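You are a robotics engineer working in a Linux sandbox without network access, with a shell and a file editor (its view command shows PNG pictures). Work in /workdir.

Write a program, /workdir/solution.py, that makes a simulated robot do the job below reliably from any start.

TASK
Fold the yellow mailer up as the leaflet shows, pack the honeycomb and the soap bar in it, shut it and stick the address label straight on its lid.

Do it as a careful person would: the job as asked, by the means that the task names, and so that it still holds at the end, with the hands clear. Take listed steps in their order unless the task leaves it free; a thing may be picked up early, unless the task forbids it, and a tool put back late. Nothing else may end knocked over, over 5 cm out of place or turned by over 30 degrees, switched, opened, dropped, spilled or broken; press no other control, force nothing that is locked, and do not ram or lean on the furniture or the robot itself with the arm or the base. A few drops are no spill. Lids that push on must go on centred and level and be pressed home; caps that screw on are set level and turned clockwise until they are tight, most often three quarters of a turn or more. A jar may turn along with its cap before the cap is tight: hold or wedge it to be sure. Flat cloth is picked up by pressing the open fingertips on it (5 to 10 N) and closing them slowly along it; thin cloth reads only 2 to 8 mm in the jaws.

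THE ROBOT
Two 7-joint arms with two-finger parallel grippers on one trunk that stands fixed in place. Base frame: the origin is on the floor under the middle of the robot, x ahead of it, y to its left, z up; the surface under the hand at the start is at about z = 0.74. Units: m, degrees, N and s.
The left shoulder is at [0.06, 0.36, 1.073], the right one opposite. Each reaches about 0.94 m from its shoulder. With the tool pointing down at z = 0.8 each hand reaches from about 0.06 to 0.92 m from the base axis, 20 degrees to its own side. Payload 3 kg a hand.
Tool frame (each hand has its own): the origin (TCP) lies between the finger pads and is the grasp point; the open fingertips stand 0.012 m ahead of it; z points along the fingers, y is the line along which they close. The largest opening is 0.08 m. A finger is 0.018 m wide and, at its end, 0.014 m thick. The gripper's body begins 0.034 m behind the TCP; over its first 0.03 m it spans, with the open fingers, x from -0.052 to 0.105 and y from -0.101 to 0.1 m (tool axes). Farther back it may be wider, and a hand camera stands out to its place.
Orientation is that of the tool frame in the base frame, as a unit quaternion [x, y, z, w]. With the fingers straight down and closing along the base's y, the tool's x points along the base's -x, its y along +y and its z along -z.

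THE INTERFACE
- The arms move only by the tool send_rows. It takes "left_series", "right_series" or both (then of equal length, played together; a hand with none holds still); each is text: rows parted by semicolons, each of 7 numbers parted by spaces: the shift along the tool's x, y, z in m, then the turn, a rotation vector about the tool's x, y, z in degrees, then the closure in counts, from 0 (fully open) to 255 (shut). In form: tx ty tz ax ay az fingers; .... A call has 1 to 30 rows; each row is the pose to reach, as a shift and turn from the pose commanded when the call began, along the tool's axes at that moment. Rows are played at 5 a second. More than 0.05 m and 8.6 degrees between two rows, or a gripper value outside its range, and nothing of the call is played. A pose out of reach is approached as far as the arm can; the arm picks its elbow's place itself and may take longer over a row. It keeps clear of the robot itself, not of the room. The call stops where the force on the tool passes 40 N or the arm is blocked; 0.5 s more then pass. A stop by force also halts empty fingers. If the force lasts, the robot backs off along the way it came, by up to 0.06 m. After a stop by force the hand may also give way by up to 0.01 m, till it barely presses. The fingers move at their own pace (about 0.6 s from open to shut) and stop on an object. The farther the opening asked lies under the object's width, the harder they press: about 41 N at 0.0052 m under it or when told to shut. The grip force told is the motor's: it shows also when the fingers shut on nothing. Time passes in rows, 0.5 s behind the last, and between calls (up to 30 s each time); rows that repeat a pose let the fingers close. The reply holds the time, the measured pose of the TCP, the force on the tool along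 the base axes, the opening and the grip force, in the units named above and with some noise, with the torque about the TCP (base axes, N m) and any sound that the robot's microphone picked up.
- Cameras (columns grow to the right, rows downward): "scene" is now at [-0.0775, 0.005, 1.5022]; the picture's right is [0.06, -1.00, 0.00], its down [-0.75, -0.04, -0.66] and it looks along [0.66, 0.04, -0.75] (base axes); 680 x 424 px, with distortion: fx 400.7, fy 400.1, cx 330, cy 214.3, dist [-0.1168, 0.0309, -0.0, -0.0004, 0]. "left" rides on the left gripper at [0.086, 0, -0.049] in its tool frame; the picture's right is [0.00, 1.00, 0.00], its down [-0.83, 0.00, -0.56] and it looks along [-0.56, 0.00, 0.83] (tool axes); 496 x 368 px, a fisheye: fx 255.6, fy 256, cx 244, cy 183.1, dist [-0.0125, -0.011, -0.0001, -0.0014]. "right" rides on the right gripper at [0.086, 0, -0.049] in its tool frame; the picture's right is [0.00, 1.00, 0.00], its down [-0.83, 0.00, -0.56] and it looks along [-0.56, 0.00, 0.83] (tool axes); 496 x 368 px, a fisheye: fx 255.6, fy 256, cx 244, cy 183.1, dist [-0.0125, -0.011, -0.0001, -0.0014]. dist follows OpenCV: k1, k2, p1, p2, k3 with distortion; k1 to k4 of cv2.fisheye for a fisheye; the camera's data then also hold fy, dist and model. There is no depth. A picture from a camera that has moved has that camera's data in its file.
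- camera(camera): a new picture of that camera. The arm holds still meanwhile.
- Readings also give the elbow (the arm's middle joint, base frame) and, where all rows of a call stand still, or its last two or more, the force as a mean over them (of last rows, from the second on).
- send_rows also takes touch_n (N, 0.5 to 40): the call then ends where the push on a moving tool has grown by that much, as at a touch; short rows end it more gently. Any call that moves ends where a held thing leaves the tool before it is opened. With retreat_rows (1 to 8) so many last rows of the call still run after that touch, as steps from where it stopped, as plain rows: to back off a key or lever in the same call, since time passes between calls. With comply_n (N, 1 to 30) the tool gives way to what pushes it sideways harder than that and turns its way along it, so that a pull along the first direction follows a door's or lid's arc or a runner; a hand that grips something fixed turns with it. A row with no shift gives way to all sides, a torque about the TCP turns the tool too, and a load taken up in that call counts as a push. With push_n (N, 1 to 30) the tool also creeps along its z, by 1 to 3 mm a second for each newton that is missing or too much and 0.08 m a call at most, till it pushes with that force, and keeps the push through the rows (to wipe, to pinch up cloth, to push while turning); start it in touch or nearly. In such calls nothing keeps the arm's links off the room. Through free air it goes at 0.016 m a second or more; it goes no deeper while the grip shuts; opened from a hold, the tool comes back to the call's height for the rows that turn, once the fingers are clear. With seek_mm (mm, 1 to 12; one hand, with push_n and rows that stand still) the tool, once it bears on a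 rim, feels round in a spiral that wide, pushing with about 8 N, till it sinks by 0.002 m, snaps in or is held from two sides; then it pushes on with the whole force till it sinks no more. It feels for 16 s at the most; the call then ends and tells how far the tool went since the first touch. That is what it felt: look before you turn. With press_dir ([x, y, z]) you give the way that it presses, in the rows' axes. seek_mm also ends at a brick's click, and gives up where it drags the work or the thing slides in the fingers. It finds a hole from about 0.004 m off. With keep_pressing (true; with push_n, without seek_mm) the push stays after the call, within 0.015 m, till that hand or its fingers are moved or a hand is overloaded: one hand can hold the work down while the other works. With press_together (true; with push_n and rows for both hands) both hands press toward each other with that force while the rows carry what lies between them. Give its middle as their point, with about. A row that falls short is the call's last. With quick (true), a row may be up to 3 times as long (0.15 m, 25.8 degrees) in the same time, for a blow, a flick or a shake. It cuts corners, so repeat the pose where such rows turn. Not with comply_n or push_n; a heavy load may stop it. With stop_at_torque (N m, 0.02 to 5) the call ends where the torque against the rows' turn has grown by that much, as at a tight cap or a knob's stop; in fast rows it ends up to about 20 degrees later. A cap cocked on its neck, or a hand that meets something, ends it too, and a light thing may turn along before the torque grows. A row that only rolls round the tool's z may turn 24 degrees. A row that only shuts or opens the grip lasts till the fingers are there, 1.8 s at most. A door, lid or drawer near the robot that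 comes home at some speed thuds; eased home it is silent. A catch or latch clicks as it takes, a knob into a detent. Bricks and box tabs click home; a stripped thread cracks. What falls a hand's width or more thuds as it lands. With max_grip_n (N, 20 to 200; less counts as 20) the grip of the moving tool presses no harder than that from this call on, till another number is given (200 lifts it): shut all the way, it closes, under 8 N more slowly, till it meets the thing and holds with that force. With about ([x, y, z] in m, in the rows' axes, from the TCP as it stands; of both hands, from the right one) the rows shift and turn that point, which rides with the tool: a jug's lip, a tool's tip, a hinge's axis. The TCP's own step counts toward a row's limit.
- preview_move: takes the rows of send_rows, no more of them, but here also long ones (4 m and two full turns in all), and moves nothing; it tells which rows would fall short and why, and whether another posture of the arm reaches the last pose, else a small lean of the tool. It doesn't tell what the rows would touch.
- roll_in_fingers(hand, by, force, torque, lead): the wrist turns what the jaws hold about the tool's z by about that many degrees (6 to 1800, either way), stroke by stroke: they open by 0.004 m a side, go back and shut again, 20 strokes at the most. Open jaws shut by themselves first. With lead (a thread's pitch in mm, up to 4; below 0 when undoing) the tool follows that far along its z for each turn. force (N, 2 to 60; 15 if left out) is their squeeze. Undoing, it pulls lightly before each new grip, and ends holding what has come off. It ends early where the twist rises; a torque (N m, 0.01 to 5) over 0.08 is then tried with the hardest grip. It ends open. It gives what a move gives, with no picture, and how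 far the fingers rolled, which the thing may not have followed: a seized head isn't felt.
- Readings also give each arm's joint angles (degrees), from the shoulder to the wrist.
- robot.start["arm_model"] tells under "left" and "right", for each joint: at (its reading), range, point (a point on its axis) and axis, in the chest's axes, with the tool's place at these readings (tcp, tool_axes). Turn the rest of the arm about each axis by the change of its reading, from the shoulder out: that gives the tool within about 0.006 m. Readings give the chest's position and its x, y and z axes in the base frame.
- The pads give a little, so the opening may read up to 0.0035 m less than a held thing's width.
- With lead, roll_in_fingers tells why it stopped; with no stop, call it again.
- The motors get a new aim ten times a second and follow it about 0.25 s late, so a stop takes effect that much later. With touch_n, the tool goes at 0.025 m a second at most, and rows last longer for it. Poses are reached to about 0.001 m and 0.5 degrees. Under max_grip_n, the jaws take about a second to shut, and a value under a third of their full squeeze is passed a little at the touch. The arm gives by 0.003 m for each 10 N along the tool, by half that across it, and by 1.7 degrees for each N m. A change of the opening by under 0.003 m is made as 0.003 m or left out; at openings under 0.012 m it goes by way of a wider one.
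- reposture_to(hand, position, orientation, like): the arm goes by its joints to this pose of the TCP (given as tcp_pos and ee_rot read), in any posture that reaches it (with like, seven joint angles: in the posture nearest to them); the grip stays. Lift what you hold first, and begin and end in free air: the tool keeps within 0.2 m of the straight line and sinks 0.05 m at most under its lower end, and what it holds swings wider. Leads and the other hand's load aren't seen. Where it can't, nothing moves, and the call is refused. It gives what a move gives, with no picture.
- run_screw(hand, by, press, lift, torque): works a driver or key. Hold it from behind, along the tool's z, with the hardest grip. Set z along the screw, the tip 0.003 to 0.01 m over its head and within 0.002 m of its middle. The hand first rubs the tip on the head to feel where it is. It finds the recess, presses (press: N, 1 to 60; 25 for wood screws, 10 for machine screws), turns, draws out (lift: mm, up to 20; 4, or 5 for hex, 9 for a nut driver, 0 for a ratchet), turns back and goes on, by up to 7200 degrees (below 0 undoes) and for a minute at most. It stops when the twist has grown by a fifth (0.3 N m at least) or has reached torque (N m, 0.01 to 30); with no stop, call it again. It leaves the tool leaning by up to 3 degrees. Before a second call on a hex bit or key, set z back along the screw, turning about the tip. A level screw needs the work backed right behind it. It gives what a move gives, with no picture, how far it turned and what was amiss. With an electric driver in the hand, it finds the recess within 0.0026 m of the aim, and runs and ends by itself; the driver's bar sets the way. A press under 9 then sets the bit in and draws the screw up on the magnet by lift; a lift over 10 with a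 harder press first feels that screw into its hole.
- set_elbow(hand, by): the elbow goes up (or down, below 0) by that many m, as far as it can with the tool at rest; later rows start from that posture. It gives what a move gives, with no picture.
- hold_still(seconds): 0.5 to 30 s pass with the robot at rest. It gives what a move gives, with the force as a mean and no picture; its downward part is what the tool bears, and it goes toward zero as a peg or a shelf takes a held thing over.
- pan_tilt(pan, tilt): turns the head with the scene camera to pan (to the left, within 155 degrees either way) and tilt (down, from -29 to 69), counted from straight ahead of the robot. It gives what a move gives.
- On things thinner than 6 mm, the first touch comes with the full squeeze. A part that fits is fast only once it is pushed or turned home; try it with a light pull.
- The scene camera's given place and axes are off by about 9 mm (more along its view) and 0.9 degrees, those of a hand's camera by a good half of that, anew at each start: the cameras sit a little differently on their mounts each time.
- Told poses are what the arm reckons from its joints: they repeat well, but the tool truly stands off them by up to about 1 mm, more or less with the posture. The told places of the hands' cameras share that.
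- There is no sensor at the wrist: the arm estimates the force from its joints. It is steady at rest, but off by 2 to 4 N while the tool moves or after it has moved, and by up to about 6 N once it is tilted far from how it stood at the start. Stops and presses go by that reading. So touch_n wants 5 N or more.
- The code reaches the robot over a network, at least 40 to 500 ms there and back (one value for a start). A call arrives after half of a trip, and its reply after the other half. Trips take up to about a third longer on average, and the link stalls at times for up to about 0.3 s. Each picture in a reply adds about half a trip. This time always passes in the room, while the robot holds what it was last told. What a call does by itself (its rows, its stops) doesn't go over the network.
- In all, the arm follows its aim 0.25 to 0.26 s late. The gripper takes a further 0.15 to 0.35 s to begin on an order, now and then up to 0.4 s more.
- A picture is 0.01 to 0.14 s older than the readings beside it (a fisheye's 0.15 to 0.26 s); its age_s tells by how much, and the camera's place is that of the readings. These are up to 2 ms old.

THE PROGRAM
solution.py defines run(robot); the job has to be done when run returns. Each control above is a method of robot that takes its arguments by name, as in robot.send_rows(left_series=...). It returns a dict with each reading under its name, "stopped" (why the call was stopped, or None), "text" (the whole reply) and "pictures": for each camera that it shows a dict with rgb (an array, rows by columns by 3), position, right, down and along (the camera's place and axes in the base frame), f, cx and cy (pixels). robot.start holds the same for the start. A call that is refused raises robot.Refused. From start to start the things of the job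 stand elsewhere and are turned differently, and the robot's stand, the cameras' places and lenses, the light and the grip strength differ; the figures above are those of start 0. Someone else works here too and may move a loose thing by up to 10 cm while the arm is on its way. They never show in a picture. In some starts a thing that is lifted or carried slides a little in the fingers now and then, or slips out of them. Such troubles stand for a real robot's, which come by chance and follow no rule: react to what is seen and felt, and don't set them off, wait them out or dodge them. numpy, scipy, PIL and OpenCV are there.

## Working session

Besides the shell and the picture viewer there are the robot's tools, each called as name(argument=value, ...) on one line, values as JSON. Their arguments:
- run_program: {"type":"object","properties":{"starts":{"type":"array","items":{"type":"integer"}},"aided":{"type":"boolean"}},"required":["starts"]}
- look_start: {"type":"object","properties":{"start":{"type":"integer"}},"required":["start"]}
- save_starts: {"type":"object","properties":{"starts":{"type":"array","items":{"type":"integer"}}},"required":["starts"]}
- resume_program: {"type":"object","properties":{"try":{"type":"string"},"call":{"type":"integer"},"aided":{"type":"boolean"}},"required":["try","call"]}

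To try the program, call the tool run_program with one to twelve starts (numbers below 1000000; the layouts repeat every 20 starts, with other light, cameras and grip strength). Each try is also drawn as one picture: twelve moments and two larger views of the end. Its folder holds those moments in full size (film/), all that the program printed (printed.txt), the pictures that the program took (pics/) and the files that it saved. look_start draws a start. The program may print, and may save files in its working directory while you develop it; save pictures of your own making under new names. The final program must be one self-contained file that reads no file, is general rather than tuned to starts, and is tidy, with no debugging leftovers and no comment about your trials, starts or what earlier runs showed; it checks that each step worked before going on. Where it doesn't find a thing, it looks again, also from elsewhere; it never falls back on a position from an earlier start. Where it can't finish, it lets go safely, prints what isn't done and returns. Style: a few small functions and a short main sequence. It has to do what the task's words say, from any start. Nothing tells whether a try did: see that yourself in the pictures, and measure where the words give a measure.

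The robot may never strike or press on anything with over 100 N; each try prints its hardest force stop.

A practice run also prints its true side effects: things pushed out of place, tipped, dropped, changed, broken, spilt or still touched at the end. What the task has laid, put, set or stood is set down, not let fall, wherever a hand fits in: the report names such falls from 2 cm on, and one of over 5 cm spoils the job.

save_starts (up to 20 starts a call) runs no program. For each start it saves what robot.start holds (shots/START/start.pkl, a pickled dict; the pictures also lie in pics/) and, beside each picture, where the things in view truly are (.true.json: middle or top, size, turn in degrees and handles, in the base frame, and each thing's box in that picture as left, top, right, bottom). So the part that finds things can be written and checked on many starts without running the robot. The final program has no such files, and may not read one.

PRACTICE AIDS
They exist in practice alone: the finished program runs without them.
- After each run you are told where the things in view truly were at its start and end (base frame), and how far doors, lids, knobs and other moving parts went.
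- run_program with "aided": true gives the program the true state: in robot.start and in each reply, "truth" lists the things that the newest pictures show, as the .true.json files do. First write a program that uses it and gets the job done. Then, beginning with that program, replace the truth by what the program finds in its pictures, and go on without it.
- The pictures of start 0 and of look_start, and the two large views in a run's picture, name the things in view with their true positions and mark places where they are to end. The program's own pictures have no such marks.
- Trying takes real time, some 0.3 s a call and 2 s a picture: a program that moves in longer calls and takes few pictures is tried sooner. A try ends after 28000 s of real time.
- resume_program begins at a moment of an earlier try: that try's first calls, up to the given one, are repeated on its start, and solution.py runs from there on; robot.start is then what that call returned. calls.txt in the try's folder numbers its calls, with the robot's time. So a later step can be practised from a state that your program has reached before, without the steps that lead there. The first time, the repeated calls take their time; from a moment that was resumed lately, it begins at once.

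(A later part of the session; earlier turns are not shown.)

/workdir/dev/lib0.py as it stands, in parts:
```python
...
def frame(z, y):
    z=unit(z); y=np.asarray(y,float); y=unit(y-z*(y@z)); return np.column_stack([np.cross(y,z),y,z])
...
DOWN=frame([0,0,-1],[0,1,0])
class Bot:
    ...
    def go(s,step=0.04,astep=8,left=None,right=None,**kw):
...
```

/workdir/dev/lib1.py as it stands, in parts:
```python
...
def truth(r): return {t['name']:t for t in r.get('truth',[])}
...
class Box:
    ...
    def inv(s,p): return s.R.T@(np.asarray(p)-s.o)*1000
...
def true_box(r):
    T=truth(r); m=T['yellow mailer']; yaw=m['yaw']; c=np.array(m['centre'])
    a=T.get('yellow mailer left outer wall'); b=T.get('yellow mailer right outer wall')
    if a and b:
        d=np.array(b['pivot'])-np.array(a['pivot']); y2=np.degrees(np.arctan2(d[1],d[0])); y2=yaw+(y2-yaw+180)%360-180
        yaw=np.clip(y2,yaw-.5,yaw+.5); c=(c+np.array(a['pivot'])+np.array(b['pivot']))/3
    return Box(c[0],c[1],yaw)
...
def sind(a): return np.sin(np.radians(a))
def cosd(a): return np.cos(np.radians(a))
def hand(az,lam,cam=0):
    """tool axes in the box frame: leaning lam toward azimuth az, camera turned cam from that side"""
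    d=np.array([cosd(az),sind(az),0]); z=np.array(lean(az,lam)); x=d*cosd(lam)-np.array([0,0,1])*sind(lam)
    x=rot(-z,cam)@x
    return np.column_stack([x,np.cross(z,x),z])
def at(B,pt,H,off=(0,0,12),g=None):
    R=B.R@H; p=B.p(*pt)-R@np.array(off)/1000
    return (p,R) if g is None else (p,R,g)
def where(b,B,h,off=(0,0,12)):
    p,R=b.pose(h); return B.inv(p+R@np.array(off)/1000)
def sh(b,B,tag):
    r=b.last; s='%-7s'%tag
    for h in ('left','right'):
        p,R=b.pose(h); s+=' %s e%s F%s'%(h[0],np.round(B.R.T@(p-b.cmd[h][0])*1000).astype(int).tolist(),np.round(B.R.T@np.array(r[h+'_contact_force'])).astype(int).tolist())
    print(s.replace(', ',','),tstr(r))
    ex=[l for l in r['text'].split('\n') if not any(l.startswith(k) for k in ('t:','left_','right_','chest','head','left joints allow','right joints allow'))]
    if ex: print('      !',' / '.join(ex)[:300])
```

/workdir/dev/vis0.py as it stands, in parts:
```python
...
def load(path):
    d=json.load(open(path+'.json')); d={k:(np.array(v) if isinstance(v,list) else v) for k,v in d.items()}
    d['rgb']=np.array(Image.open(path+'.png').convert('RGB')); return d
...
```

```bash
cd /workdir; echo ------; cat dev/lib0.py; echo ------; cat dev/lib1.py; echo ------; cat dev/e4.py
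```

```text
------
import numpy as np, json, time, os, sys
from scipy.spatial.transform import Rotation as Rot, Slerp
import cv2
np.set_printoptions(precision=4, suppress=True, linewidth=160)

def unit(v):
    v=np.asarray(v,float); return v/np.linalg.norm(v)
def frame(z, y):
    z=unit(z); y=np.asarray(y,float); y=unit(y-z*(y@z)); return np.column_stack([np.cross(y,z),y,z])
def rot(axis,deg): return Rot.from_rotvec(unit(axis)*np.radians(deg)).as_matrix()
DOWN=frame([0,0,-1],[0,1,0])

class Bot:
    def __init__(s, robot):
        s.r=robot; s.last=robot.start; s.cmd={}; s.grip={}
        for h in ('left','right'):
            s.sync(h); s.grip[h]=int(np.clip(round(255*(1-s.last[h+'_opening']/0.08)),0,255))
    def pose(s,h):
        return np.array(s.last[h+'_tcp_pos']), Rot.from_quat(s.last[h+'_ee_rot']).as_matrix()
    def sync(s,h): s.cmd[h]=s.pose(h)
    def interp(s,h,ways,step,astep):
        p,R=s.cmd[h]; out=[]; g=s.grip[h]
        for w in ways:
            q,Q=np.asarray(w[0],float),w[1]
            if len(w)>2: g=w[2]
            rv=Rot.from_matrix(R.T@Q).as_rotvec()
            n=max(1,int(np.ceil(max(np.linalg.norm(q-p)/step,np.degrees(np.linalg.norm(rv))/astep))))
            for i in range(1,n+1): out.append((p+(q-p)*i/n,R@Rot.from_rotvec(rv*i/n).as_matrix(),g))
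            p,R=q,Q
        return out
    def text(s,h,rows):
        p,R=s.cmd[h]
        return '; '.join(' '.join('%.5f'%v for v in np.r_[R.T@(q-p),Rot.from_matrix(R.T@Q).as_rotvec(degrees=True)])+' %d'%g for q,Q,g in rows)
    def go(s,step=0.04,astep=8,left=None,right=None,**kw):
        P={h:s.interp(h,w,step,astep) for h,w in (('left',left),('right',right)) if w}
        n=max(len(v) for v in P.values())
        for h in P: P[h]+= [P[h][-1]]*(n-len(P[h]))
        for i in range(0,n,20):
            a={h+'_series':s.text(h,P[h][i:i+20]) for h in P}
            s.last=s.r.send_rows(**a,**kw)
            for h in P:
                q,Q,g=P[h][min(n,i+20)-1]; s.cmd[h]=(q,Q); s.grip[h]=g
            if s.last['stopped']:
                pass
                for h in ('left','right'): s.sync(h)
                break
        return s.last
------
TIP=0.012
SHORT={'front wall':'F','back wall':'B','left front ear':'lfe','right front ear':'rfe','left back ear':'lbe','right back ear':'rbe','left outer wall':'Lo','left wall top':'Lt','left inner wall':'Li','right outer wall':'Ro','right wall top':'Rt','right inner wall':'Ri','lid':'lid','left lid wing':'lw','right lid wing':'rw','tuck flap':'tuck'}
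def truth(r): return {t['name']:t for t in r.get('truth',[])}
def tstr(r):
    T=truth(r); s=' '.join('%s=%.0f'%(v,T['yellow mailer '+k]['now']) for k,v in SHORT.items() if 'yellow mailer '+k in T and abs(T['yellow mailer '+k]['now'])>=0.5)
    m=T.get('yellow mailer')
    if m: s+=' | %s y%.0f t%.0f'%(m['centre'],m['yaw'],m['tilt'])
    return s
class Box:
    def __init__(s,x,y,yaw,z=0.74):
        s.o=np.array([x,y,z]); s.R=rot([0,0,1],yaw); s.yaw=yaw
    def p(s,u,v,w): return s.o+s.R@np.array([u,v,w])/1000
    def inv(s,p): return s.R.T@(np.asarray(p)-s.o)*1000
    def tip(s,uvw,z=(0,0,-1),y=(1,0,0),g=None):
        R=s.R@frame(z,y); p=s.p(*uvw)-R[:,2]*TIP
        return (p,R) if g is None else (p,R,g)
def true_box(r):
    T=truth(r); m=T['yellow mailer']; yaw=m['yaw']; c=np.array(m['centre'])
    a=T.get('yellow mailer left outer wall'); b=T.get('yellow mailer right outer wall')
    if a and b:
        d=np.array(b['pivot'])-np.array(a['pivot']); y2=np.degrees(np.arctan2(d[1],d[0])); y2=yaw+(y2-yaw+180)%360-180
        yaw=np.clip(y2,yaw-.5,yaw+.5); c=(c+np.array(a['pivot'])+np.array(b['pivot']))/3
    return Box(c[0],c[1],yaw)
def show(b,B,tag,hands=('left','right')):
    r=b.last; s='%-8s t%.0f '%(tag,r['t'])
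    for h in hands:
        p,R=b.pose(h); s+='%s%s F%s '%(h[0],np.round(B.inv(p+R[:,2]*TIP),1).tolist(),np.round(B.R.T@np.array(r[h+'_contact_force']),1).tolist())
    print(s,tstr(r))
    ex=[l for l in r['text'].split('\n') if not any(l.startswith(k) for k in ('t:','left_','right_','chest','head','left joints allow','right joints allow'))]
    if ex: print('      !',' / '.join(ex)[:400])
def lean(az,deg):
    """tool z for a hand that leans by deg toward azimuth az (box frame)"""
    a,d=np.radians(az),np.radians(deg); return (-np.sin(d)*np.cos(a),-np.sin(d)*np.sin(a),-np.cos(d))
def show2(b,B,tag,h):
    r=b.last; p,R=b.pose(h); e=Rot.from_matrix(R@b.cmd[h][1].T).as_rotvec(degrees=True)
    print('   ',tag,h,'rot err',np.round(B.R.T@e,2).tolist(),'pos err',np.round(B.R.T@(p-b.cmd[h][0])*1000,1).tolist(),'M',np.round(B.R.T@np.array(r[h+'_moment']),2).tolist(),'q',r[h+'_joint angles'])
def sind(a): return np.sin(np.radians(a))
def cosd(a): return np.cos(np.radians(a))
def hand(az,lam,cam=0):
    """tool axes in the box frame: leaning lam toward azimuth az, camera turned cam from that side"""
    d=np.array([cosd(az),sind(az),0]); z=np.array(lean(az,lam)); x=d*cosd(lam)-np.array([0,0,1])*sind(lam)
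    x=rot(-z,cam)@x
    return np.column_stack([x,np.cross(z,x),z])
def at(B,pt,H,off=(0,0,12),g=None):
    R=B.R@H; p=B.p(*pt)-R@np.array(off)/1000
    return (p,R) if g is None else (p,R,g)
def where(b,B,h,off=(0,0,12)):
    p,R=b.pose(h); return B.inv(p+R@np.array(off)/1000)
def sh(b,B,tag):
    r=b.last; s='%-7s'%tag
    for h in ('left','right'):
        p,R=b.pose(h); s+=' %s e%s F%s'%(h[0],np.round(B.R.T@(p-b.cmd[h][0])*1000).astype(int).tolist(),np.round(B.R.T@np.array(r[h+'_contact_force'])).astype(int).tolist())
    print(s.replace(', ',','),tstr(r))
    ex=[l for l in r['text'].split('\n') if not any(l.startswith(k) for k in ('t:','left_','right_','chest','head','left joints allow','right joints allow'))]
    if ex: print('      !',' / '.join(ex)[:300])
------
def run(robot):
    b=Bot(robot)
    b.go(left=[([0.45,0.45,1.0],DOWN)],right=[([0.45,-0.4,1.0],DOWN)])
    r=robot.camera(camera='scene'); B=true_box(r); print(B.o,B.yaw)
    HL=hand(90,20); low=(9,0,12); E=(-9,0,12)
    b.go(left=[at(B,(0,30,150),HL,low,255),at(B,(0,30,12),HL,low)],right=[at(B,(25,-132,150),hand(-90,0),E,255),at(B,(25,-132,8),hand(-90,0),E)]); sh(b,B,'above')
    b.go(step=0.0015,right=[at(B,(25,-132,-5),hand(-90,0),E)],touch_n=5)
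    W=where(b,B,'right')[2]; print('table',W); W+=0.3
    b.go(step=0.003,left=[at(B,(0,30,-5),HL,low)],right=[at(B,(25,-132,W),hand(-90,0),E)]); sh(b,B,'hold')
    D=7
    b.go(step=0.002,right=[at(B,(25,-123.5+D,W),hand(-90,0),E)]); sh(b,B,'push')
    for a in (5,10,20,30,45,60):
        b.go(step=0.002,right=[at(B,(25,-61.5-62*cosd(a)+D*(1-a/120),W+60*sind(a)),hand(-90,0),E)]); sh(b,B,'a%d'%a)
    b.go(step=0.005,right=[at(B,(25,-130,45),hand(-90,0),E)]); sh(b,B,'back')
    H=hand(-90,20)
    def pt(a):
        # tip edge when the wall stands at a
        e=np.array([25,-61.5-62*cosd(a)-1.5*sind(a),1.5+62*sind(a)-1.5*cosd(a)])
        if a<70: return e+12*H[:,2]
        return np.array([25,-61.5-50*cosd(a)-1.5*sind(a),1.5+50*sind(a)-1.5*cosd(a)])
    b.go(step=0.005,right=[at(B,pt(35)+[0,-10,0],H,E)]); sh(b,B,'under')
    cur=35
    for top in (70,90,105,115,125):
        b.go(step=0.005,right=[at(B,pt(a),H,E) for a in range(cur,top+1,5)]); sh(b,B,'to%d'%top)
        cur=top-45
        b.go(step=0.005,right=[at(B,pt(a),H,E) for a in range(top,cur-1,-5)]); sh(b,B,'rel')
        if top==90: robot.camera(camera='scene')
    for i in range(2): b.last=robot.hold_still(seconds=10); sh(b,B,'wait')
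    b.go(right=[at(B,(25,-130,150),H,E)],left=[at(B,(0,30,150),HL,low)]); sh(b,B,'off')
```

```bash
cd /workdir; head -c 6000 runs/010_start8/printed.txt; echo; cat runs/010_start8/calls.txt | cut -c1-200 | head -40; cat dev/vis0.py
```

```text
[0.436 0.03  0.74 ] 4.0
above   l e[0,-1,0] F[-2,-1,2] r e[1,1,0] F[-1,0,2]  | [0.436, 0.03, 0.741] y4 t0
table -0.39999999999995595
hold    l e[0,0,8] F[-6,0,24] r e[0,0,0] F[0,0,1]  | [0.436, 0.03, 0.741] y4 t0
push    l e[0,1,8] F[-6,4,23] r e[0,-6,0] F[1,-15,3]  | [0.436, 0.032, 0.741] y4 t0
a5      l e[1,1,8] F[-6,5,23] r e[1,-5,-1] F[1,-13,0] F=4 | [0.436, 0.032, 0.741] y4 t0
a10     l e[0,0,0] F[-3,-1,8] r e[0,0,0] F[0,1,2] F=1 | [0.436, 0.034, 0.741] y4 t0
      ! stops so far: 1, the hardest at 40 N / stopped in row 3 (left hand): the force on the tool passed its limit at 40 N (the readings are from after the stop); the commanded pose is now the measured one
a20     l e[0,0,0] F[-1,-1,2] r e[-1,0,0] F[0,0,1] F=1 | [0.436, 0.034, 0.741] y4 t0
      ! stops so far: 1, the hardest at 40 N
a30     l e[0,0,0] F[-1,0,2] r e[-1,0,0] F[0,0,0] F=1 | [0.436, 0.034, 0.741] y4 t0
      ! stops so far: 1, the hardest at 40 N
a45     l e[0,0,0] F[-1,0,2] r e[-1,-1,0] F[0,0,1] F=1 | [0.437, 0.034, 0.741] y4 t0
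      ! stops so far: 1, the hardest at 40 N
a60     l e[0,0,0] F[0,0,2] r e[0,0,0] F[0,0,1] F=1 | [0.437, 0.034, 0.741] y4 t0
      ! stops so far: 1, the hardest at 40 N
back    l e[0,0,0] F[0,0,2] r e[-1,-1,0] F[0,1,1] F=1 | [0.437, 0.034, 0.741] y4 t0
      ! stops so far: 1, the hardest at 40 N
under   l e[0,0,0] F[-2,0,4] r e[-1,0,0] F[-1,0,1] F=1 | [0.437, 0.034, 0.741] y4 t0
      ! stops so far: 1, the hardest at 40 N
to70    l e[0,0,0] F[-1,0,2] r e[-1,-1,0] F[-1,-2,0] F=1 | [0.437, 0.034, 0.741] y4 t0
      ! stops so far: 1, the hardest at 40 N
rel     l e[0,0,0] F[-1,0,2] r e[-1,0,0] F[-1,-1,2] F=1 | [0.437, 0.034, 0.741] y4 t0
      ! stops so far: 1, the hardest at 40 N
to90    l e[0,0,0] F[0,-2,1] r e[-1,-1,-1] F[-2,-1,1] F=1 | [0.437, 0.034, 0.742] y4 t0
      ! stops so far: 1, the hardest at 40 N
rel     l e[0,0,0] F[-1,-1,2] r e[0,0,0] F[-3,-2,1] F=1 | [0.437, 0.034, 0.741] y4 t0
      ! stops so far: 1, the hardest at 40 N
to105   l e[0,0,0] F[0,-1,1] r e[-1,0,0] F[-1,0,0] F=1 | [0.437, 0.034, 0.741] y4 t0
      ! stops so far: 1, the hardest at 40 N
rel     l e[0,0,0] F[0,-1,2] r e[-1,-1,1] F[-1,1,1] F=1 | [0.437, 0.034, 0.741] y4 t0
      ! stops so far: 1, the hardest at 40 N
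to115   l e[0,0,0] F[-2,-1,2] r e[-1,-1,0] F[-1,-1,0] F=1 | [0.437, 0.034, 0.741] y4 t0
      ! stops so far: 1, the hardest at 40 N
rel     l e[0,0,0] F[-1,-1,2] r e[-1,-1,0] F[-1,0,1] F=1 | [0.437, 0.034, 0.741] y4 t0
      ! stops so far: 1, the hardest at 40 N
to125   l e[0,0,0] F[-1,-1,2] r e[-1,-1,0] F[-2,-1,0] F=1 | [0.437, 0.034, 0.741] y4 t0
      ! stops so far: 1, the hardest at 40 N
rel     l e[0,0,0] F[-1,0,2] r e[-1,0,0] F[-1,1,0] F=1 | [0.437, 0.034, 0.741] y4 t0
      ! stops so far: 1, the hardest at 40 N
wait    l e[0,0,0] F[-1,-1,2] r e[-1,0,0] F[-1,1,0] F=1 | [0.437, 0.034, 0.741] y4 t0
      ! stops so far: 1, the hardest at 40 N
wait    l e[0,0,0] F[-1,-1,2] r e[-1,0,0] F[-1,1,0] F=1 | [0.437, 0.034, 0.741] y4 t0
      ! stops so far: 1, the hardest at 40 N
off     l e[0,0,0] F[-1,0,-2] r e[-1,-1,0] F[-2,-1,0] F=1 | [0.437, 0.034, 0.742] y4 t0
      ! stops so far: 1, the hardest at 40 N

1 3.2 s send_rows
2 3.3 s camera
3 8.2 s send_rows
4 10.7 s send_rows
5 12.6 s send_rows
6 14.8 s send_rows
7 16.1 s send_rows
8 17.2 s send_rows
9 20.4 s send_rows
10 22.3 s send_rows
11 24.6 s send_rows
12 26.9 s send_rows
13 29.3 s send_rows
14 31.2 s send_rows
15 35.3 s send_rows
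16 39.7 s send_rows
17 44.4 s send_rows
18 45.7 s send_rows
19 49.5 s send_rows
20 49.6 s camera
21 54.0 s send_rows
22 57.1 s send_rows
23 60.9 s send_rows
24 63.5 s send_rows
25 66.6 s send_rows
26 69.3 s send_rows
27 79.9 s hold_still
28 90.6 s hold_still
29 92.1 s send_rows
import numpy as np, cv2, json
from PIL import Image
def load(path):
    d=json.load(open(path+'.json')); d={k:(np.array(v) if isinstance(v,list) else v) for k,v in d.items()}
    d['rgb']=np.array(Image.open(path+'.png').convert('RGB')); return d
def project(pic,P):
    C=(np.asarray(P)-pic['position'])@np.column_stack([pic['right'],pic['down'],pic['along']])
    k=pic['dist']
    if pic['model']=='fisheye':
        r=np.hypot(C[...,0],C[...,1])+1e-12; th=np.arctan2(r,C[...,2]); t2=th*th
        s=th*(1+t2*(k[0]+t2*(k[1]+t2*(k[2]+t2*k[3]))))/r; x,y=C[...,0]*s,C[...,1]*s
    else:
        x,y=C[...,0]/C[...,2],C[...,1]/C[...,2]; r2=x*x+y*y; g=1+r2*(k[0]+r2*(k[1]+r2*k[4]))
        x,y=x*g+2*k[2]*x*y+k[3]*(r2+2*x*x), y*g+k[2]*(r2+2*y*y)+2*k[3]*x*y
    return np.stack([pic['f']*x+pic['cx'],pic['fy']*y+pic['cy']],-1)
def rectify(pic,o,ex,ey,xr,yr,res):
    xs=np.arange(xr[0],xr[1],res); ys=np.arange(yr[1],yr[0],-res)
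    P=np.asarray(o)+xs[None,:,None]*np.asarray(ex)+ys[:,None,None]*np.asarray(ey)
    uv=project(pic,P).astype(np.float32)
    return cv2.remap(pic['rgb'],uv[...,0],uv[...,1],cv2.INTER_CUBIC)
```

```bash
cd /workdir
python3 - <<'E'
import json
for s in (0,4):
    T=json.load(open(f'shots/{s}/pics/000_scene.true.json'))
    T=T if isinstance(T,list) else T.get('things',T)
    for t in T:
        if s==0 and t['name'] in ('yellow mailer','yellow mailer lid','yellow mailer left inner wall','yellow mailer tuck flap'): print(t)
        elif not t['name'].startswith('yellow mailer '): print(s,t['name'],t.get('centre'),t.get('yaw'))
E
grep -h -o "row [0-9]*[^/]*\(out of reach\|would meet\)[^/]*" runs/*/printed.txt | cut -c1-300 | sort | uniq | head -5
```

```text
{'name': 'yellow mailer', 'centre': [0.515, 0.03, 0.741], 'size': [0.176, 0.123, 0.003], 'yaw': -97.0, 'tilt': 0, 'foot_top_z': [0.74, 0.743], 'box': [296, 206, 380, 258]}
0 honeycomb [0.651, 0.3, 0.75] 115.0
0 soap bar [0.652, 0.439, 0.749] 99.0
0 address label [0.5, -0.268, 0.815] -104.0
{'name': 'yellow mailer left inner wall', 'centre': [0.539, 0.218, 0.741], 'handles': [[0.542, 0.241, 0.741]], 'moves': 'turns', 'axis': [0.99, -0.13, 0.0], 'pivot': [0.535, 0.187, 0.741], 'now': 0.0, 'shut_open': [90.0, 0.0], 'box': [243, 200, 280, 241]}
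4 yellow mailer [0.387, 0.111, 0.741] -99.0
4 honeycomb [0.476, 0.368, 0.75] 85.0
4 soap bar [0.551, 0.244, 0.749] -99.0
4 address label [0.507, -0.296, 0.815] -73.0
4 label feeder [0.538, -0.286, 0.777] -73.0
row 1 (row 1: the arm would meet the other arm; short by 0.007 m and 0.0 degrees)
row 10 (row 10: the arm would meet the other arm; short by 0.004 m and 0.0 degrees)
row 12 (row 12: the arm would meet the other arm; short by 0.018 m and 0.0 degrees)
row 4 (row 4: the arm would meet the other arm; short by 0.003 m and 0.0 degrees)
```

```bash
cd /workdir; python3 - <<'E'
s=open('dev/lib1.py').read()
s=s.replace("""    ex=[l for l in r['text'].split('\\n') if not any(l.startswith(k) for k in ('t:','left_','right_','chest','head','left joints allow','right joints allow'))]
    if ex: print('      !',' / '.join(ex)[:300])""","""    ex=[l for l in r['text'].split('\\n') if not any(l.startswith(k) for k in ('t:','left_','right_','chest','head','left joints allow','right joints allow','stops so far'))]
    if ex: print('      !',' / '.join(ex)[:300])""")
open('dev/lib1.py','w').write(s)
s=open('dev/lib0.py').read()
s=s.replace("""            if s.last['stopped']:
                pass
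""","""            if s.last['stopped'] or 'short by' in s.last['text']:
""")
open('dev/lib0.py','w').write(s)
E
cat > dev/e5.py <<'E'
def tilt(E): return frame((0,cosd(E),-sind(E)),(0,-sind(E),-cosd(E)))
def run(robot):
    b=Bot(robot)
    b.go(left=[([0.45,0.45,1.0],DOWN)],right=[([0.45,-0.4,1.0],DOWN)])
    r=robot.camera(camera='scene'); B=true_box(r); print(B.o,B.yaw)
    HL=hand(180,20); low=(9,0,12); HR=tilt(91); E=(0,-54,12); U=30
    b.go(left=[at(B,(-50,0,150),HL,low,255),at(B,(-50,0,12),HL,low)],right=[at(B,(U,-132,150),HR,E,0),at(B,(U,-132,8),HR,E)]); sh(b,B,'above')
    b.go(step=0.0015,right=[at(B,(U,-132,-5),HR,E)],touch_n=5)
    W=where(b,B,'right',E)[2]; print('table',W); W+=0.6
    b.go(step=0.003,left=[at(B,(-50,0,-2),HL,low)],right=[at(B,(U,-132,W),HR,E)]); sh(b,B,'hold')
    D=3.5
    b.go(step=0.002,right=[at(B,(U,-123.5+D,W),HR,E)]); sh(b,B,'push')
    for a in (5,10,20,30,45,60,75,90):
        b.go(step=0.003,right=[at(B,(U,-61.5-62*cosd(a)+D*(1-a/120),W+60*sind(a)-max(0,a-50)/4),HR,E)]); sh(b,B,'a%d'%a)
    b.go(step=0.005,right=[at(B,(U,-115,45),HR,E)]); sh(b,B,'back')
    b.last=robot.hold_still(seconds=10); sh(b,B,'wait')
    b.go(right=[at(B,(U,-115,90),HR,E)]); sh(b,B,'up')
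E
cat dev/lib0.py dev/lib1.py dev/e5.py > solution.py
```

```text
(no output)
```

run_program(starts=[0], aided=true)

```text
start 0: the program ran to its end; ended at 37 s after 17 calls; force stops 0; side effects: hp box is still touched; picture: runs/011_start0/film.png
truly, at the start (base frame, m): yellow mailer middle [0.515, 0.03, 0.741], turned -97.0 degrees; honeycomb middle [0.651, 0.3, 0.75], turned 115.0 degrees; yellow mailer inside top [0.519, 0.029, 0.743], turned -97.0 degrees; soap bar middle [0.652, 0.439, 0.749], turned 99.0 degrees; address label middle [0.5, -0.268, 0.815], turned -104.0 degrees; yellow mailer left inner wall middle [0.539, 0.218, 0.741], turned to 0.0 degrees (shut 90.0, open 0.0); yellow mailer left wall top middle [0.535, 0.184, 0.741], turned to 0.0 degrees (shut 90.0, open 0.0); yellow mailer left outer wall middle [0.53, 0.149, 0.741], turned to 0.0 degrees (shut 90.0, open 0.0); yellow mailer right front ear middle [0.409, -0.069, 0.741], turned to -0.0 degrees (shut 90.0, open 0.0); yellow mailer left front ear middle [0.438, 0.153, 0.741], turned to -0.0 degrees (shut 90.0, open 0.0); yellow mailer right outer wall middle [0.499, -0.089, 0.741], turned to 0.0 degrees (shut 90.0, open 0.0); yellow mailer front wall middle [0.423, 0.042, 0.741], turned to 0.0 degrees (shut 90.0, open 0.0); yellow mailer left back ear middle [0.62, 0.13, 0.741], turned to 0.0 degrees (shut 90.0, open 0.0); yellow mailer right wall top middle [0.494, -0.124, 0.741], turned to 0.0 degrees (shut 90.0, open 0.0); yellow mailer right inner wall middle [0.49, -0.158, 0.741], turned to 0.0 degrees (shut 90.0, open 0.0); yellow mailer right back ear middle [0.591, -0.093, 0.741], turned to 0.0 degrees (shut 90.0, open 0.0)
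truly, at the end (base frame, m): yellow mailer middle [0.518, 0.03, 0.741], turned -97.0 degrees; honeycomb middle [0.651, 0.3, 0.75], turned 115.0 degrees; yellow mailer inside top [0.522, 0.029, 0.743], turned -97.0 degrees; soap bar middle [0.652, 0.439, 0.749], turned 99.0 degrees; address label middle [0.5, -0.268, 0.815], turned -104.0 degrees; yellow mailer left outer wall middle [0.532, 0.149, 0.742], turned to 0.0 degrees (shut 90.0, open 0.0); yellow mailer front wall middle [0.426, 0.041, 0.741], turned to 0.0 degrees (shut 90.0, open 0.0); yellow mailer back wall middle [0.611, 0.019, 0.741], turned to -0.0 degrees (shut 90.0, open 0.0); yellow mailer left wall top middle [0.536, 0.184, 0.742], turned to -0.0 degrees (shut 90.0, open 0.0); yellow mailer left front ear middle [0.44, 0.152, 0.742], turned to 0.0 degrees (shut 90.0, open 0.0); yellow mailer left back ear middle [0.622, 0.131, 0.742], turned to 0.0 degrees (shut 90.0, open 0.0); yellow mailer right front ear middle [0.414, -0.071, 0.742], turned to 0.0 degrees (shut 90.0, open 0.0); yellow mailer left inner wall middle [0.54, 0.218, 0.742], turned to -0.0 degrees (shut 90.0, open 0.0); yellow mailer right outer wall middle [0.504, -0.089, 0.742], turned to 0.0 degrees (shut 90.0, open 0.0); yellow mailer right back ear middle [0.596, -0.092, 0.742], turned to 0.0 degrees (shut 90.0, open 0.0); yellow mailer lid middle [0.701, 0.009, 0.741], turned to -0.0 degrees (shut 90.0, open 0.0)
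truly, parts that move: yellow mailer left inner wall turns from 90 (shut) to 0 (open) degrees: 0 at the start, 0 to 0 on the way, -0 at the end; yellow mailer left wall top turns from 90 (shut) to 0 (open) degrees: 0 at the start, 0 to 0 on the way, -0 at the end; yellow mailer left outer wall turns from 90 (shut) to 0 (open) degrees: 0 at the start, 0 to 0 on the way, 0 at the end; yellow mailer right front ear turns from 90 (shut) to 0 (open) degrees: -0 at the start, -0 to -0 on the way, 0 at the end; yellow mailer left front ear turns from 90 (shut) to 0 (open) degrees: -0 at the start, -0 to -0 on the way, 0 at the end; yellow mailer right outer wall turns from 90 (shut) to 0 (open) degrees: 0 at the start, 0 to 0 on the way, 0 at the end; yellow mailer front wall turns from 90 (shut) to 0 (open) degrees: 0 at the start, 0 to 7.1 on the way, 0 at the end; yellow mailer left back ear turns from 90 (shut) to 0 (open) degrees: 0 at the start, 0 to 0 on the way, 0 at the end
[0.5147 0.03   0.74  ] -97.44532484714685
above   l e[0,1,0] F[0,-2,0] r e[0,-1,0] F[1,-1,0]  | [0.515, 0.03, 0.741] y-97 t0
table 0.4482322348352552
hold    l e[0,1,5] F[0,-5,15] r e[0,0,-1] F[1,-1,1]  | [0.515, 0.03, 0.741] y-97 t0
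push    l e[0,2,6] F[-1,-2,12] r e[0,-1,0] F[4,-5,1]  | [0.518, 0.03, 0.741] y-97 t0
a5      l e[0,2,5] F[-1,-1,11] r e[1,-1,-1] F[2,-3,0] F=4 | [0.518, 0.03, 0.741] y-97 t0
a10     l e[0,2,5] F[-1,-1,11] r e[0,-1,-1] F[2,-2,-1] F=7 | [0.518, 0.03, 0.741] y-97 t0
a20     l e[0,2,5] F[-1,-1,11] r e[0,0,0] F[2,1,0]  | [0.518, 0.03, 0.741] y-97 t0
a30     l e[0,2,5] F[-1,-1,12] r e[-1,0,0] F[3,1,1]  | [0.518, 0.03, 0.741] y-97 t0
a45     l e[0,2,5] F[-1,-1,11] r e[0,0,0] F[1,1,0]  | [0.518, 0.03, 0.741] y-97 t0
a60     l e[0,2,5] F[-1,-1,11] r e[-1,0,-1] F[1,-1,0]  | [0.518, 0.03, 0.741] y-97 t0
a75     l e[0,0,0] F[-1,-1,11] r e[0,0,0] F[1,-1,0]  | [0.518, 0.03, 0.741] y-97 t0
      ! right hand out of reach, approached as far as the arm can: row 2 (row 2: the arm would meet the other arm; short by 0.006 m and 0.0 degrees)
a90     l e[0,0,0] F[-1,-1,11] r e[0,0,0] F[1,-1,0]  | [0.518, 0.03, 0.741] y-97 t0
      ! right hand out of reach, approached as far as the arm can: row 2 (row 2: the arm would meet the other arm; short by 0.006 m and 0.0 degrees)
back    l e[0,0,0] F[0,0,10] r e[0,0,0] F[3,-1,0]  | [0.518, 0.03, 0.741] y-97 t0
wait    l e[0,0,0] F[-1,-1,11] r e[0,0,0] F[3,0,0]  | [0.518, 0.03, 0.741] y-97 t0
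up      l e[0,0,0] F[0,0,11] r e[0,0,0] F[3,-1,-1]  | [0.518, 0.03, 0.741] y-97 t0
      ! right hand out of reach, approached as far as the arm can: row 1 (row 1: the arm would meet the other arm; short by 0.006 m and 0.0 degrees)
```

```bash
cd /workdir
cat > dev/e6.py <<'E'
def Fang(b): return truth(b.last)['yellow mailer front wall']['now']
def run(robot):
    b=Bot(robot)
    b.go(left=[([0.45,0.45,1.0],DOWN)],right=[([0.45,-0.4,1.0],DOWN)])
    r=robot.camera(camera='scene'); B=true_box(r); print(B.o,B.yaw)
    HL=hand(90,20); low=(9,0,12); HR=hand(-90,0); E=(-9,0,12); U=25
    b.go(left=[at(B,(25,10,150),HL,low,255),at(B,(25,10,12),HL,low)],right=[at(B,(U,-134,150),HR,E,255),at(B,(U,-134,8),HR,E)]); sh(b,B,'above')
    b.go(step=0.0015,right=[at(B,(U,-134,-5),HR,E)],touch_n=5)
    W=where(b,B,'right',E)[2]; print('table',W)
    b.go(step=0.003,right=[at(B,(U,-134,8),HR,E)])
    for (hold,c,D0,D1,st) in [(5,.5,3,0,2),(5,.5,3,0,5),(5,.5,3,4,3),(5,.5,5,2,3),(5,1.2,5,2,3),(5,1.8,5,2,3),(7,.5,5,2,3),(7,1.2,5,2,3),(7,1.2,8,2,3),(4,.5,5,2,3),(7,1.2,1,6,3)]:
        B=true_box(b.last)
        b.go(step=0.004,left=[at(B,(25,10,8),HL,low),at(B,(25,10,3.5-hold),HL,low)],right=[at(B,(U,-129,6),HR,E),at(B,(U,-129,W+c),HR,E),at(B,(U,-129,W+c),HR,E)])
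        w0=where(b,B,'right',E)[2]-W; f0=b.last['left_contact_force'][2]
        P=[at(B,(U,-123.5+D0,W+c),HR,E)]*2+[at(B,(U,-61.5-62*cosd(a)+D0+D1*a/22,W+c+62*sind(a)),HR,E) for a in (11,22)]
        b.go(step=st/1000,right=P)
        B2=true_box(b.last); a1=Fang(b); f=B.R.T@np.array(b.last['right_contact_force']); stp=b.last['stopped']
        b.last=robot.hold_still(seconds=2)
        print((hold,c,D0,D1,st),'w0 %.1f hold %.0f F %.1f -> %.1f'%(w0,f0,a1,Fang(b)),'Fv %.0f'%f[1],'slid',np.round(B.inv(B2.o)[:2],0),'STOP' if stp else '')
        b.go(step=0.006,right=[at(B,(U,-134,20),HR,E)])
        b.go(step=0.006,left=[at(B,(25,10,10),HL,low)])
    sh(b,B,'end')
E
cat dev/lib0.py dev/lib1.py dev/e6.py > solution.py
```

```text
(no output)
```

run_program(starts=[8], aided=true)

```text
start 8: the program ran to its end; ended at 143 s after 62 calls; force stops 1, the hardest at 40 N; side effects: none; picture: runs/012_start8/film.png
truly, at the start (base frame, m): yellow mailer middle [0.436, 0.03, 0.741], turned 4.0 degrees; honeycomb middle [0.359, 0.374, 0.75], turned 87.0 degrees; yellow mailer inside top [0.435, 0.034, 0.743], turned 4.0 degrees; soap bar middle [0.613, 0.251, 0.749], turned -25.0 degrees; address label middle [0.349, -0.254, 0.815], turned -120.0 degrees; yellow mailer front wall middle [0.442, -0.062, 0.741], turned to 0.0 degrees (shut 90.0, open 0.0); yellow mailer right front ear middle [0.554, -0.054, 0.741], turned to -0.0 degrees (shut 90.0, open 0.0); yellow mailer right outer wall middle [0.555, 0.038, 0.741], turned to 0.0 degrees (shut 90.0, open 0.0); yellow mailer tuck flap middle [0.418, 0.302, 0.741], turned to -0.0 degrees (shut 90.0, open 0.0); yellow mailer right lid wing middle [0.524, 0.222, 0.741], turned to 0.0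 degrees (shut 90.0, open 0.0); yellow mailer left front ear middle [0.329, -0.068, 0.741], turned to -0.0 degrees (shut 90.0, open 0.0); yellow mailer right wall top middle [0.59, 0.04, 0.741], turned to 0.0 degrees (shut 90.0, open 0.0); yellow mailer lid middle [0.424, 0.214, 0.741], turned to -0.0 degrees (shut 90.0, open 0.0); yellow mailer right inner wall middle [0.625, 0.042, 0.741], turned to 0.0 degrees (shut 90.0, open 0.0); label feeder middle [0.378, -0.271, 0.777], turned -120.0 degrees; yellow mailer left outer wall middle [0.316, 0.023, 0.741], turned to -0.0 degrees (shut 90.0, open 0.0)
truly, at the end (base frame, m): yellow mailer middle [0.441, 0.049, 0.742], turned 3.0 degrees; honeycomb middle [0.357, 0.391, 0.75], turned 95.0 degrees; yellow mailer inside top [0.441, 0.053, 0.743], turned 3.0 degrees; soap bar middle [0.613, 0.251, 0.749], turned -25.0 degrees; address label middle [0.349, -0.254, 0.815], turned -120.0 degrees; yellow mailer front wall middle [0.447, -0.043, 0.742], turned to 1.1 degrees (shut 90.0, open 0.0); yellow mailer back wall middle [0.436, 0.142, 0.742], turned to -0.0 degrees (shut 90.0, open 0.0); yellow mailer right outer wall middle [0.561, 0.056, 0.742], turned to 0.0 degrees (shut 90.0, open 0.0); yellow mailer right front ear middle [0.559, -0.036, 0.742], turned to 0.0 degrees (shut 90.0, open 0.0); yellow mailer right back ear middle [0.548, 0.148, 0.742], turned to 0.0 degrees (shut 90.0, open 0.0); yellow mailer right wall top middle [0.596, 0.059, 0.742], turned to -0.0 degrees (shut 90.0, open 0.0); yellow mailer left outer wall middle [0.321, 0.042, 0.742], turned to 0.0 degrees (shut 90.0, open 0.0); yellow mailer left front ear middle [0.334, -0.049, 0.742], turned to 0.0 degrees (shut 90.0, open 0.0); yellow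 mailer left back ear middle [0.324, 0.134, 0.742], turned to 0.0 degrees (shut 90.0, open 0.0); yellow mailer right inner wall middle [0.63, 0.061, 0.742], turned to -0.0 degrees (shut 90.0, open 0.0); yellow mailer left wall top middle [0.287, 0.04, 0.742], turned to 0.0 degrees (shut 90.0, open 0.0)
truly, parts that move: yellow mailer front wall turns from 90 (shut) to 0 (open) degrees: 0 at the start, 0 to 1.2 on the way, 1.1 at the end; yellow mailer right front ear turns from 90 (shut) to 0 (open) degrees: -0 at the start, -0 to -0 on the way, 0 at the end; yellow mailer right outer wall turns from 90 (shut) to 0 (open) degrees: 0 at the start, 0 to 0 on the way, 0 at the end; yellow mailer tuck flap turns from 90 (shut) to 0 (open) degrees: -0 at the start, -0 to -0 on the way, -0 at the end; yellow mailer right lid wing turns from 90 (shut) to 0 (open) degrees: 0 at the start, 0 to 0 on the way, 0 at the end; yellow mailer left front ear turns from 90 (shut) to 0 (open) degrees: -0 at the start, -0 to -0 on the way, 0 at the end; yellow mailer right wall top turns from 90 (shut) to 0 (open) degrees: 0 at the start, 0 to 0 on the way, -0 at the end; yellow mailer lid turns from 90 (shut) to 0 (open) degrees: -0 at the start, -0 to -0 on the way, 0 at the end
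[0.436 0.03  0.74 ] 4.0
above   l e[0,0,0] F[1,0,-1] r e[0,0,0] F[0,-1,0]  | [0.436, 0.03, 0.741] y4 t0
      ! stopped in row 16 (left hand): the arm was blocked (arm near the other arm); the commanded pose is now the measured one
table -0.36220986858859217
(5, 0.5, 3, 0, 2) w0 0.8 hold 15 F 0.7 -> 0.7 Fv 0 slid [0. 1.] 
(5, 0.5, 3, 0, 5) w0 0.5 hold 16 F 1.0 -> 1.0 Fv 1 slid [1. 1.] 
(5, 0.5, 3, 4, 3) w0 0.1 hold 13 F 1.2 -> 1.2 Fv -1 slid [0. 1.] 
(5, 0.5, 5, 2, 3) w0 0.4 hold 15 F 0.7 -> 0.7 Fv 0 slid [0. 3.] 
(5, 1.2, 5, 2, 3) w0 0.4 hold 15 F 0.9 -> 0.9 Fv -0 slid [1. 2.] 
(5, 1.8, 5, 2, 3) w0 1.1 hold 15 F 0.7 -> 0.7 Fv -1 slid [1. 3.] 
(7, 0.5, 5, 2, 3) w0 -0.1 hold 18 F 0.2 -> 0.2 Fv -1 slid [0. 2.] 
(7, 1.2, 5, 2, 3) w0 0.5 hold 16 F 0.7 -> 0.7 Fv -0 slid [1. 1.] 
(7, 1.2, 8, 2, 3) w0 0.2 hold 18 F 0.7 -> 0.7 Fv -0 slid [1. 5.] STOP
(4, 0.5, 5, 2, 3) w0 1.1 hold 12 F 0.7 -> 0.7 Fv -0 slid [0. 2.] 
(7, 1.2, 1, 6, 3) w0 1.4 hold 20 F 1.1 -> 1.1 Fv -0 slid [0. 0.] 
end     l e[1,0,-1] F[0,1,2] r e[0,0,0] F[0,-1,1] F=1 | [0.441, 0.049, 0.742] y3 t0
```

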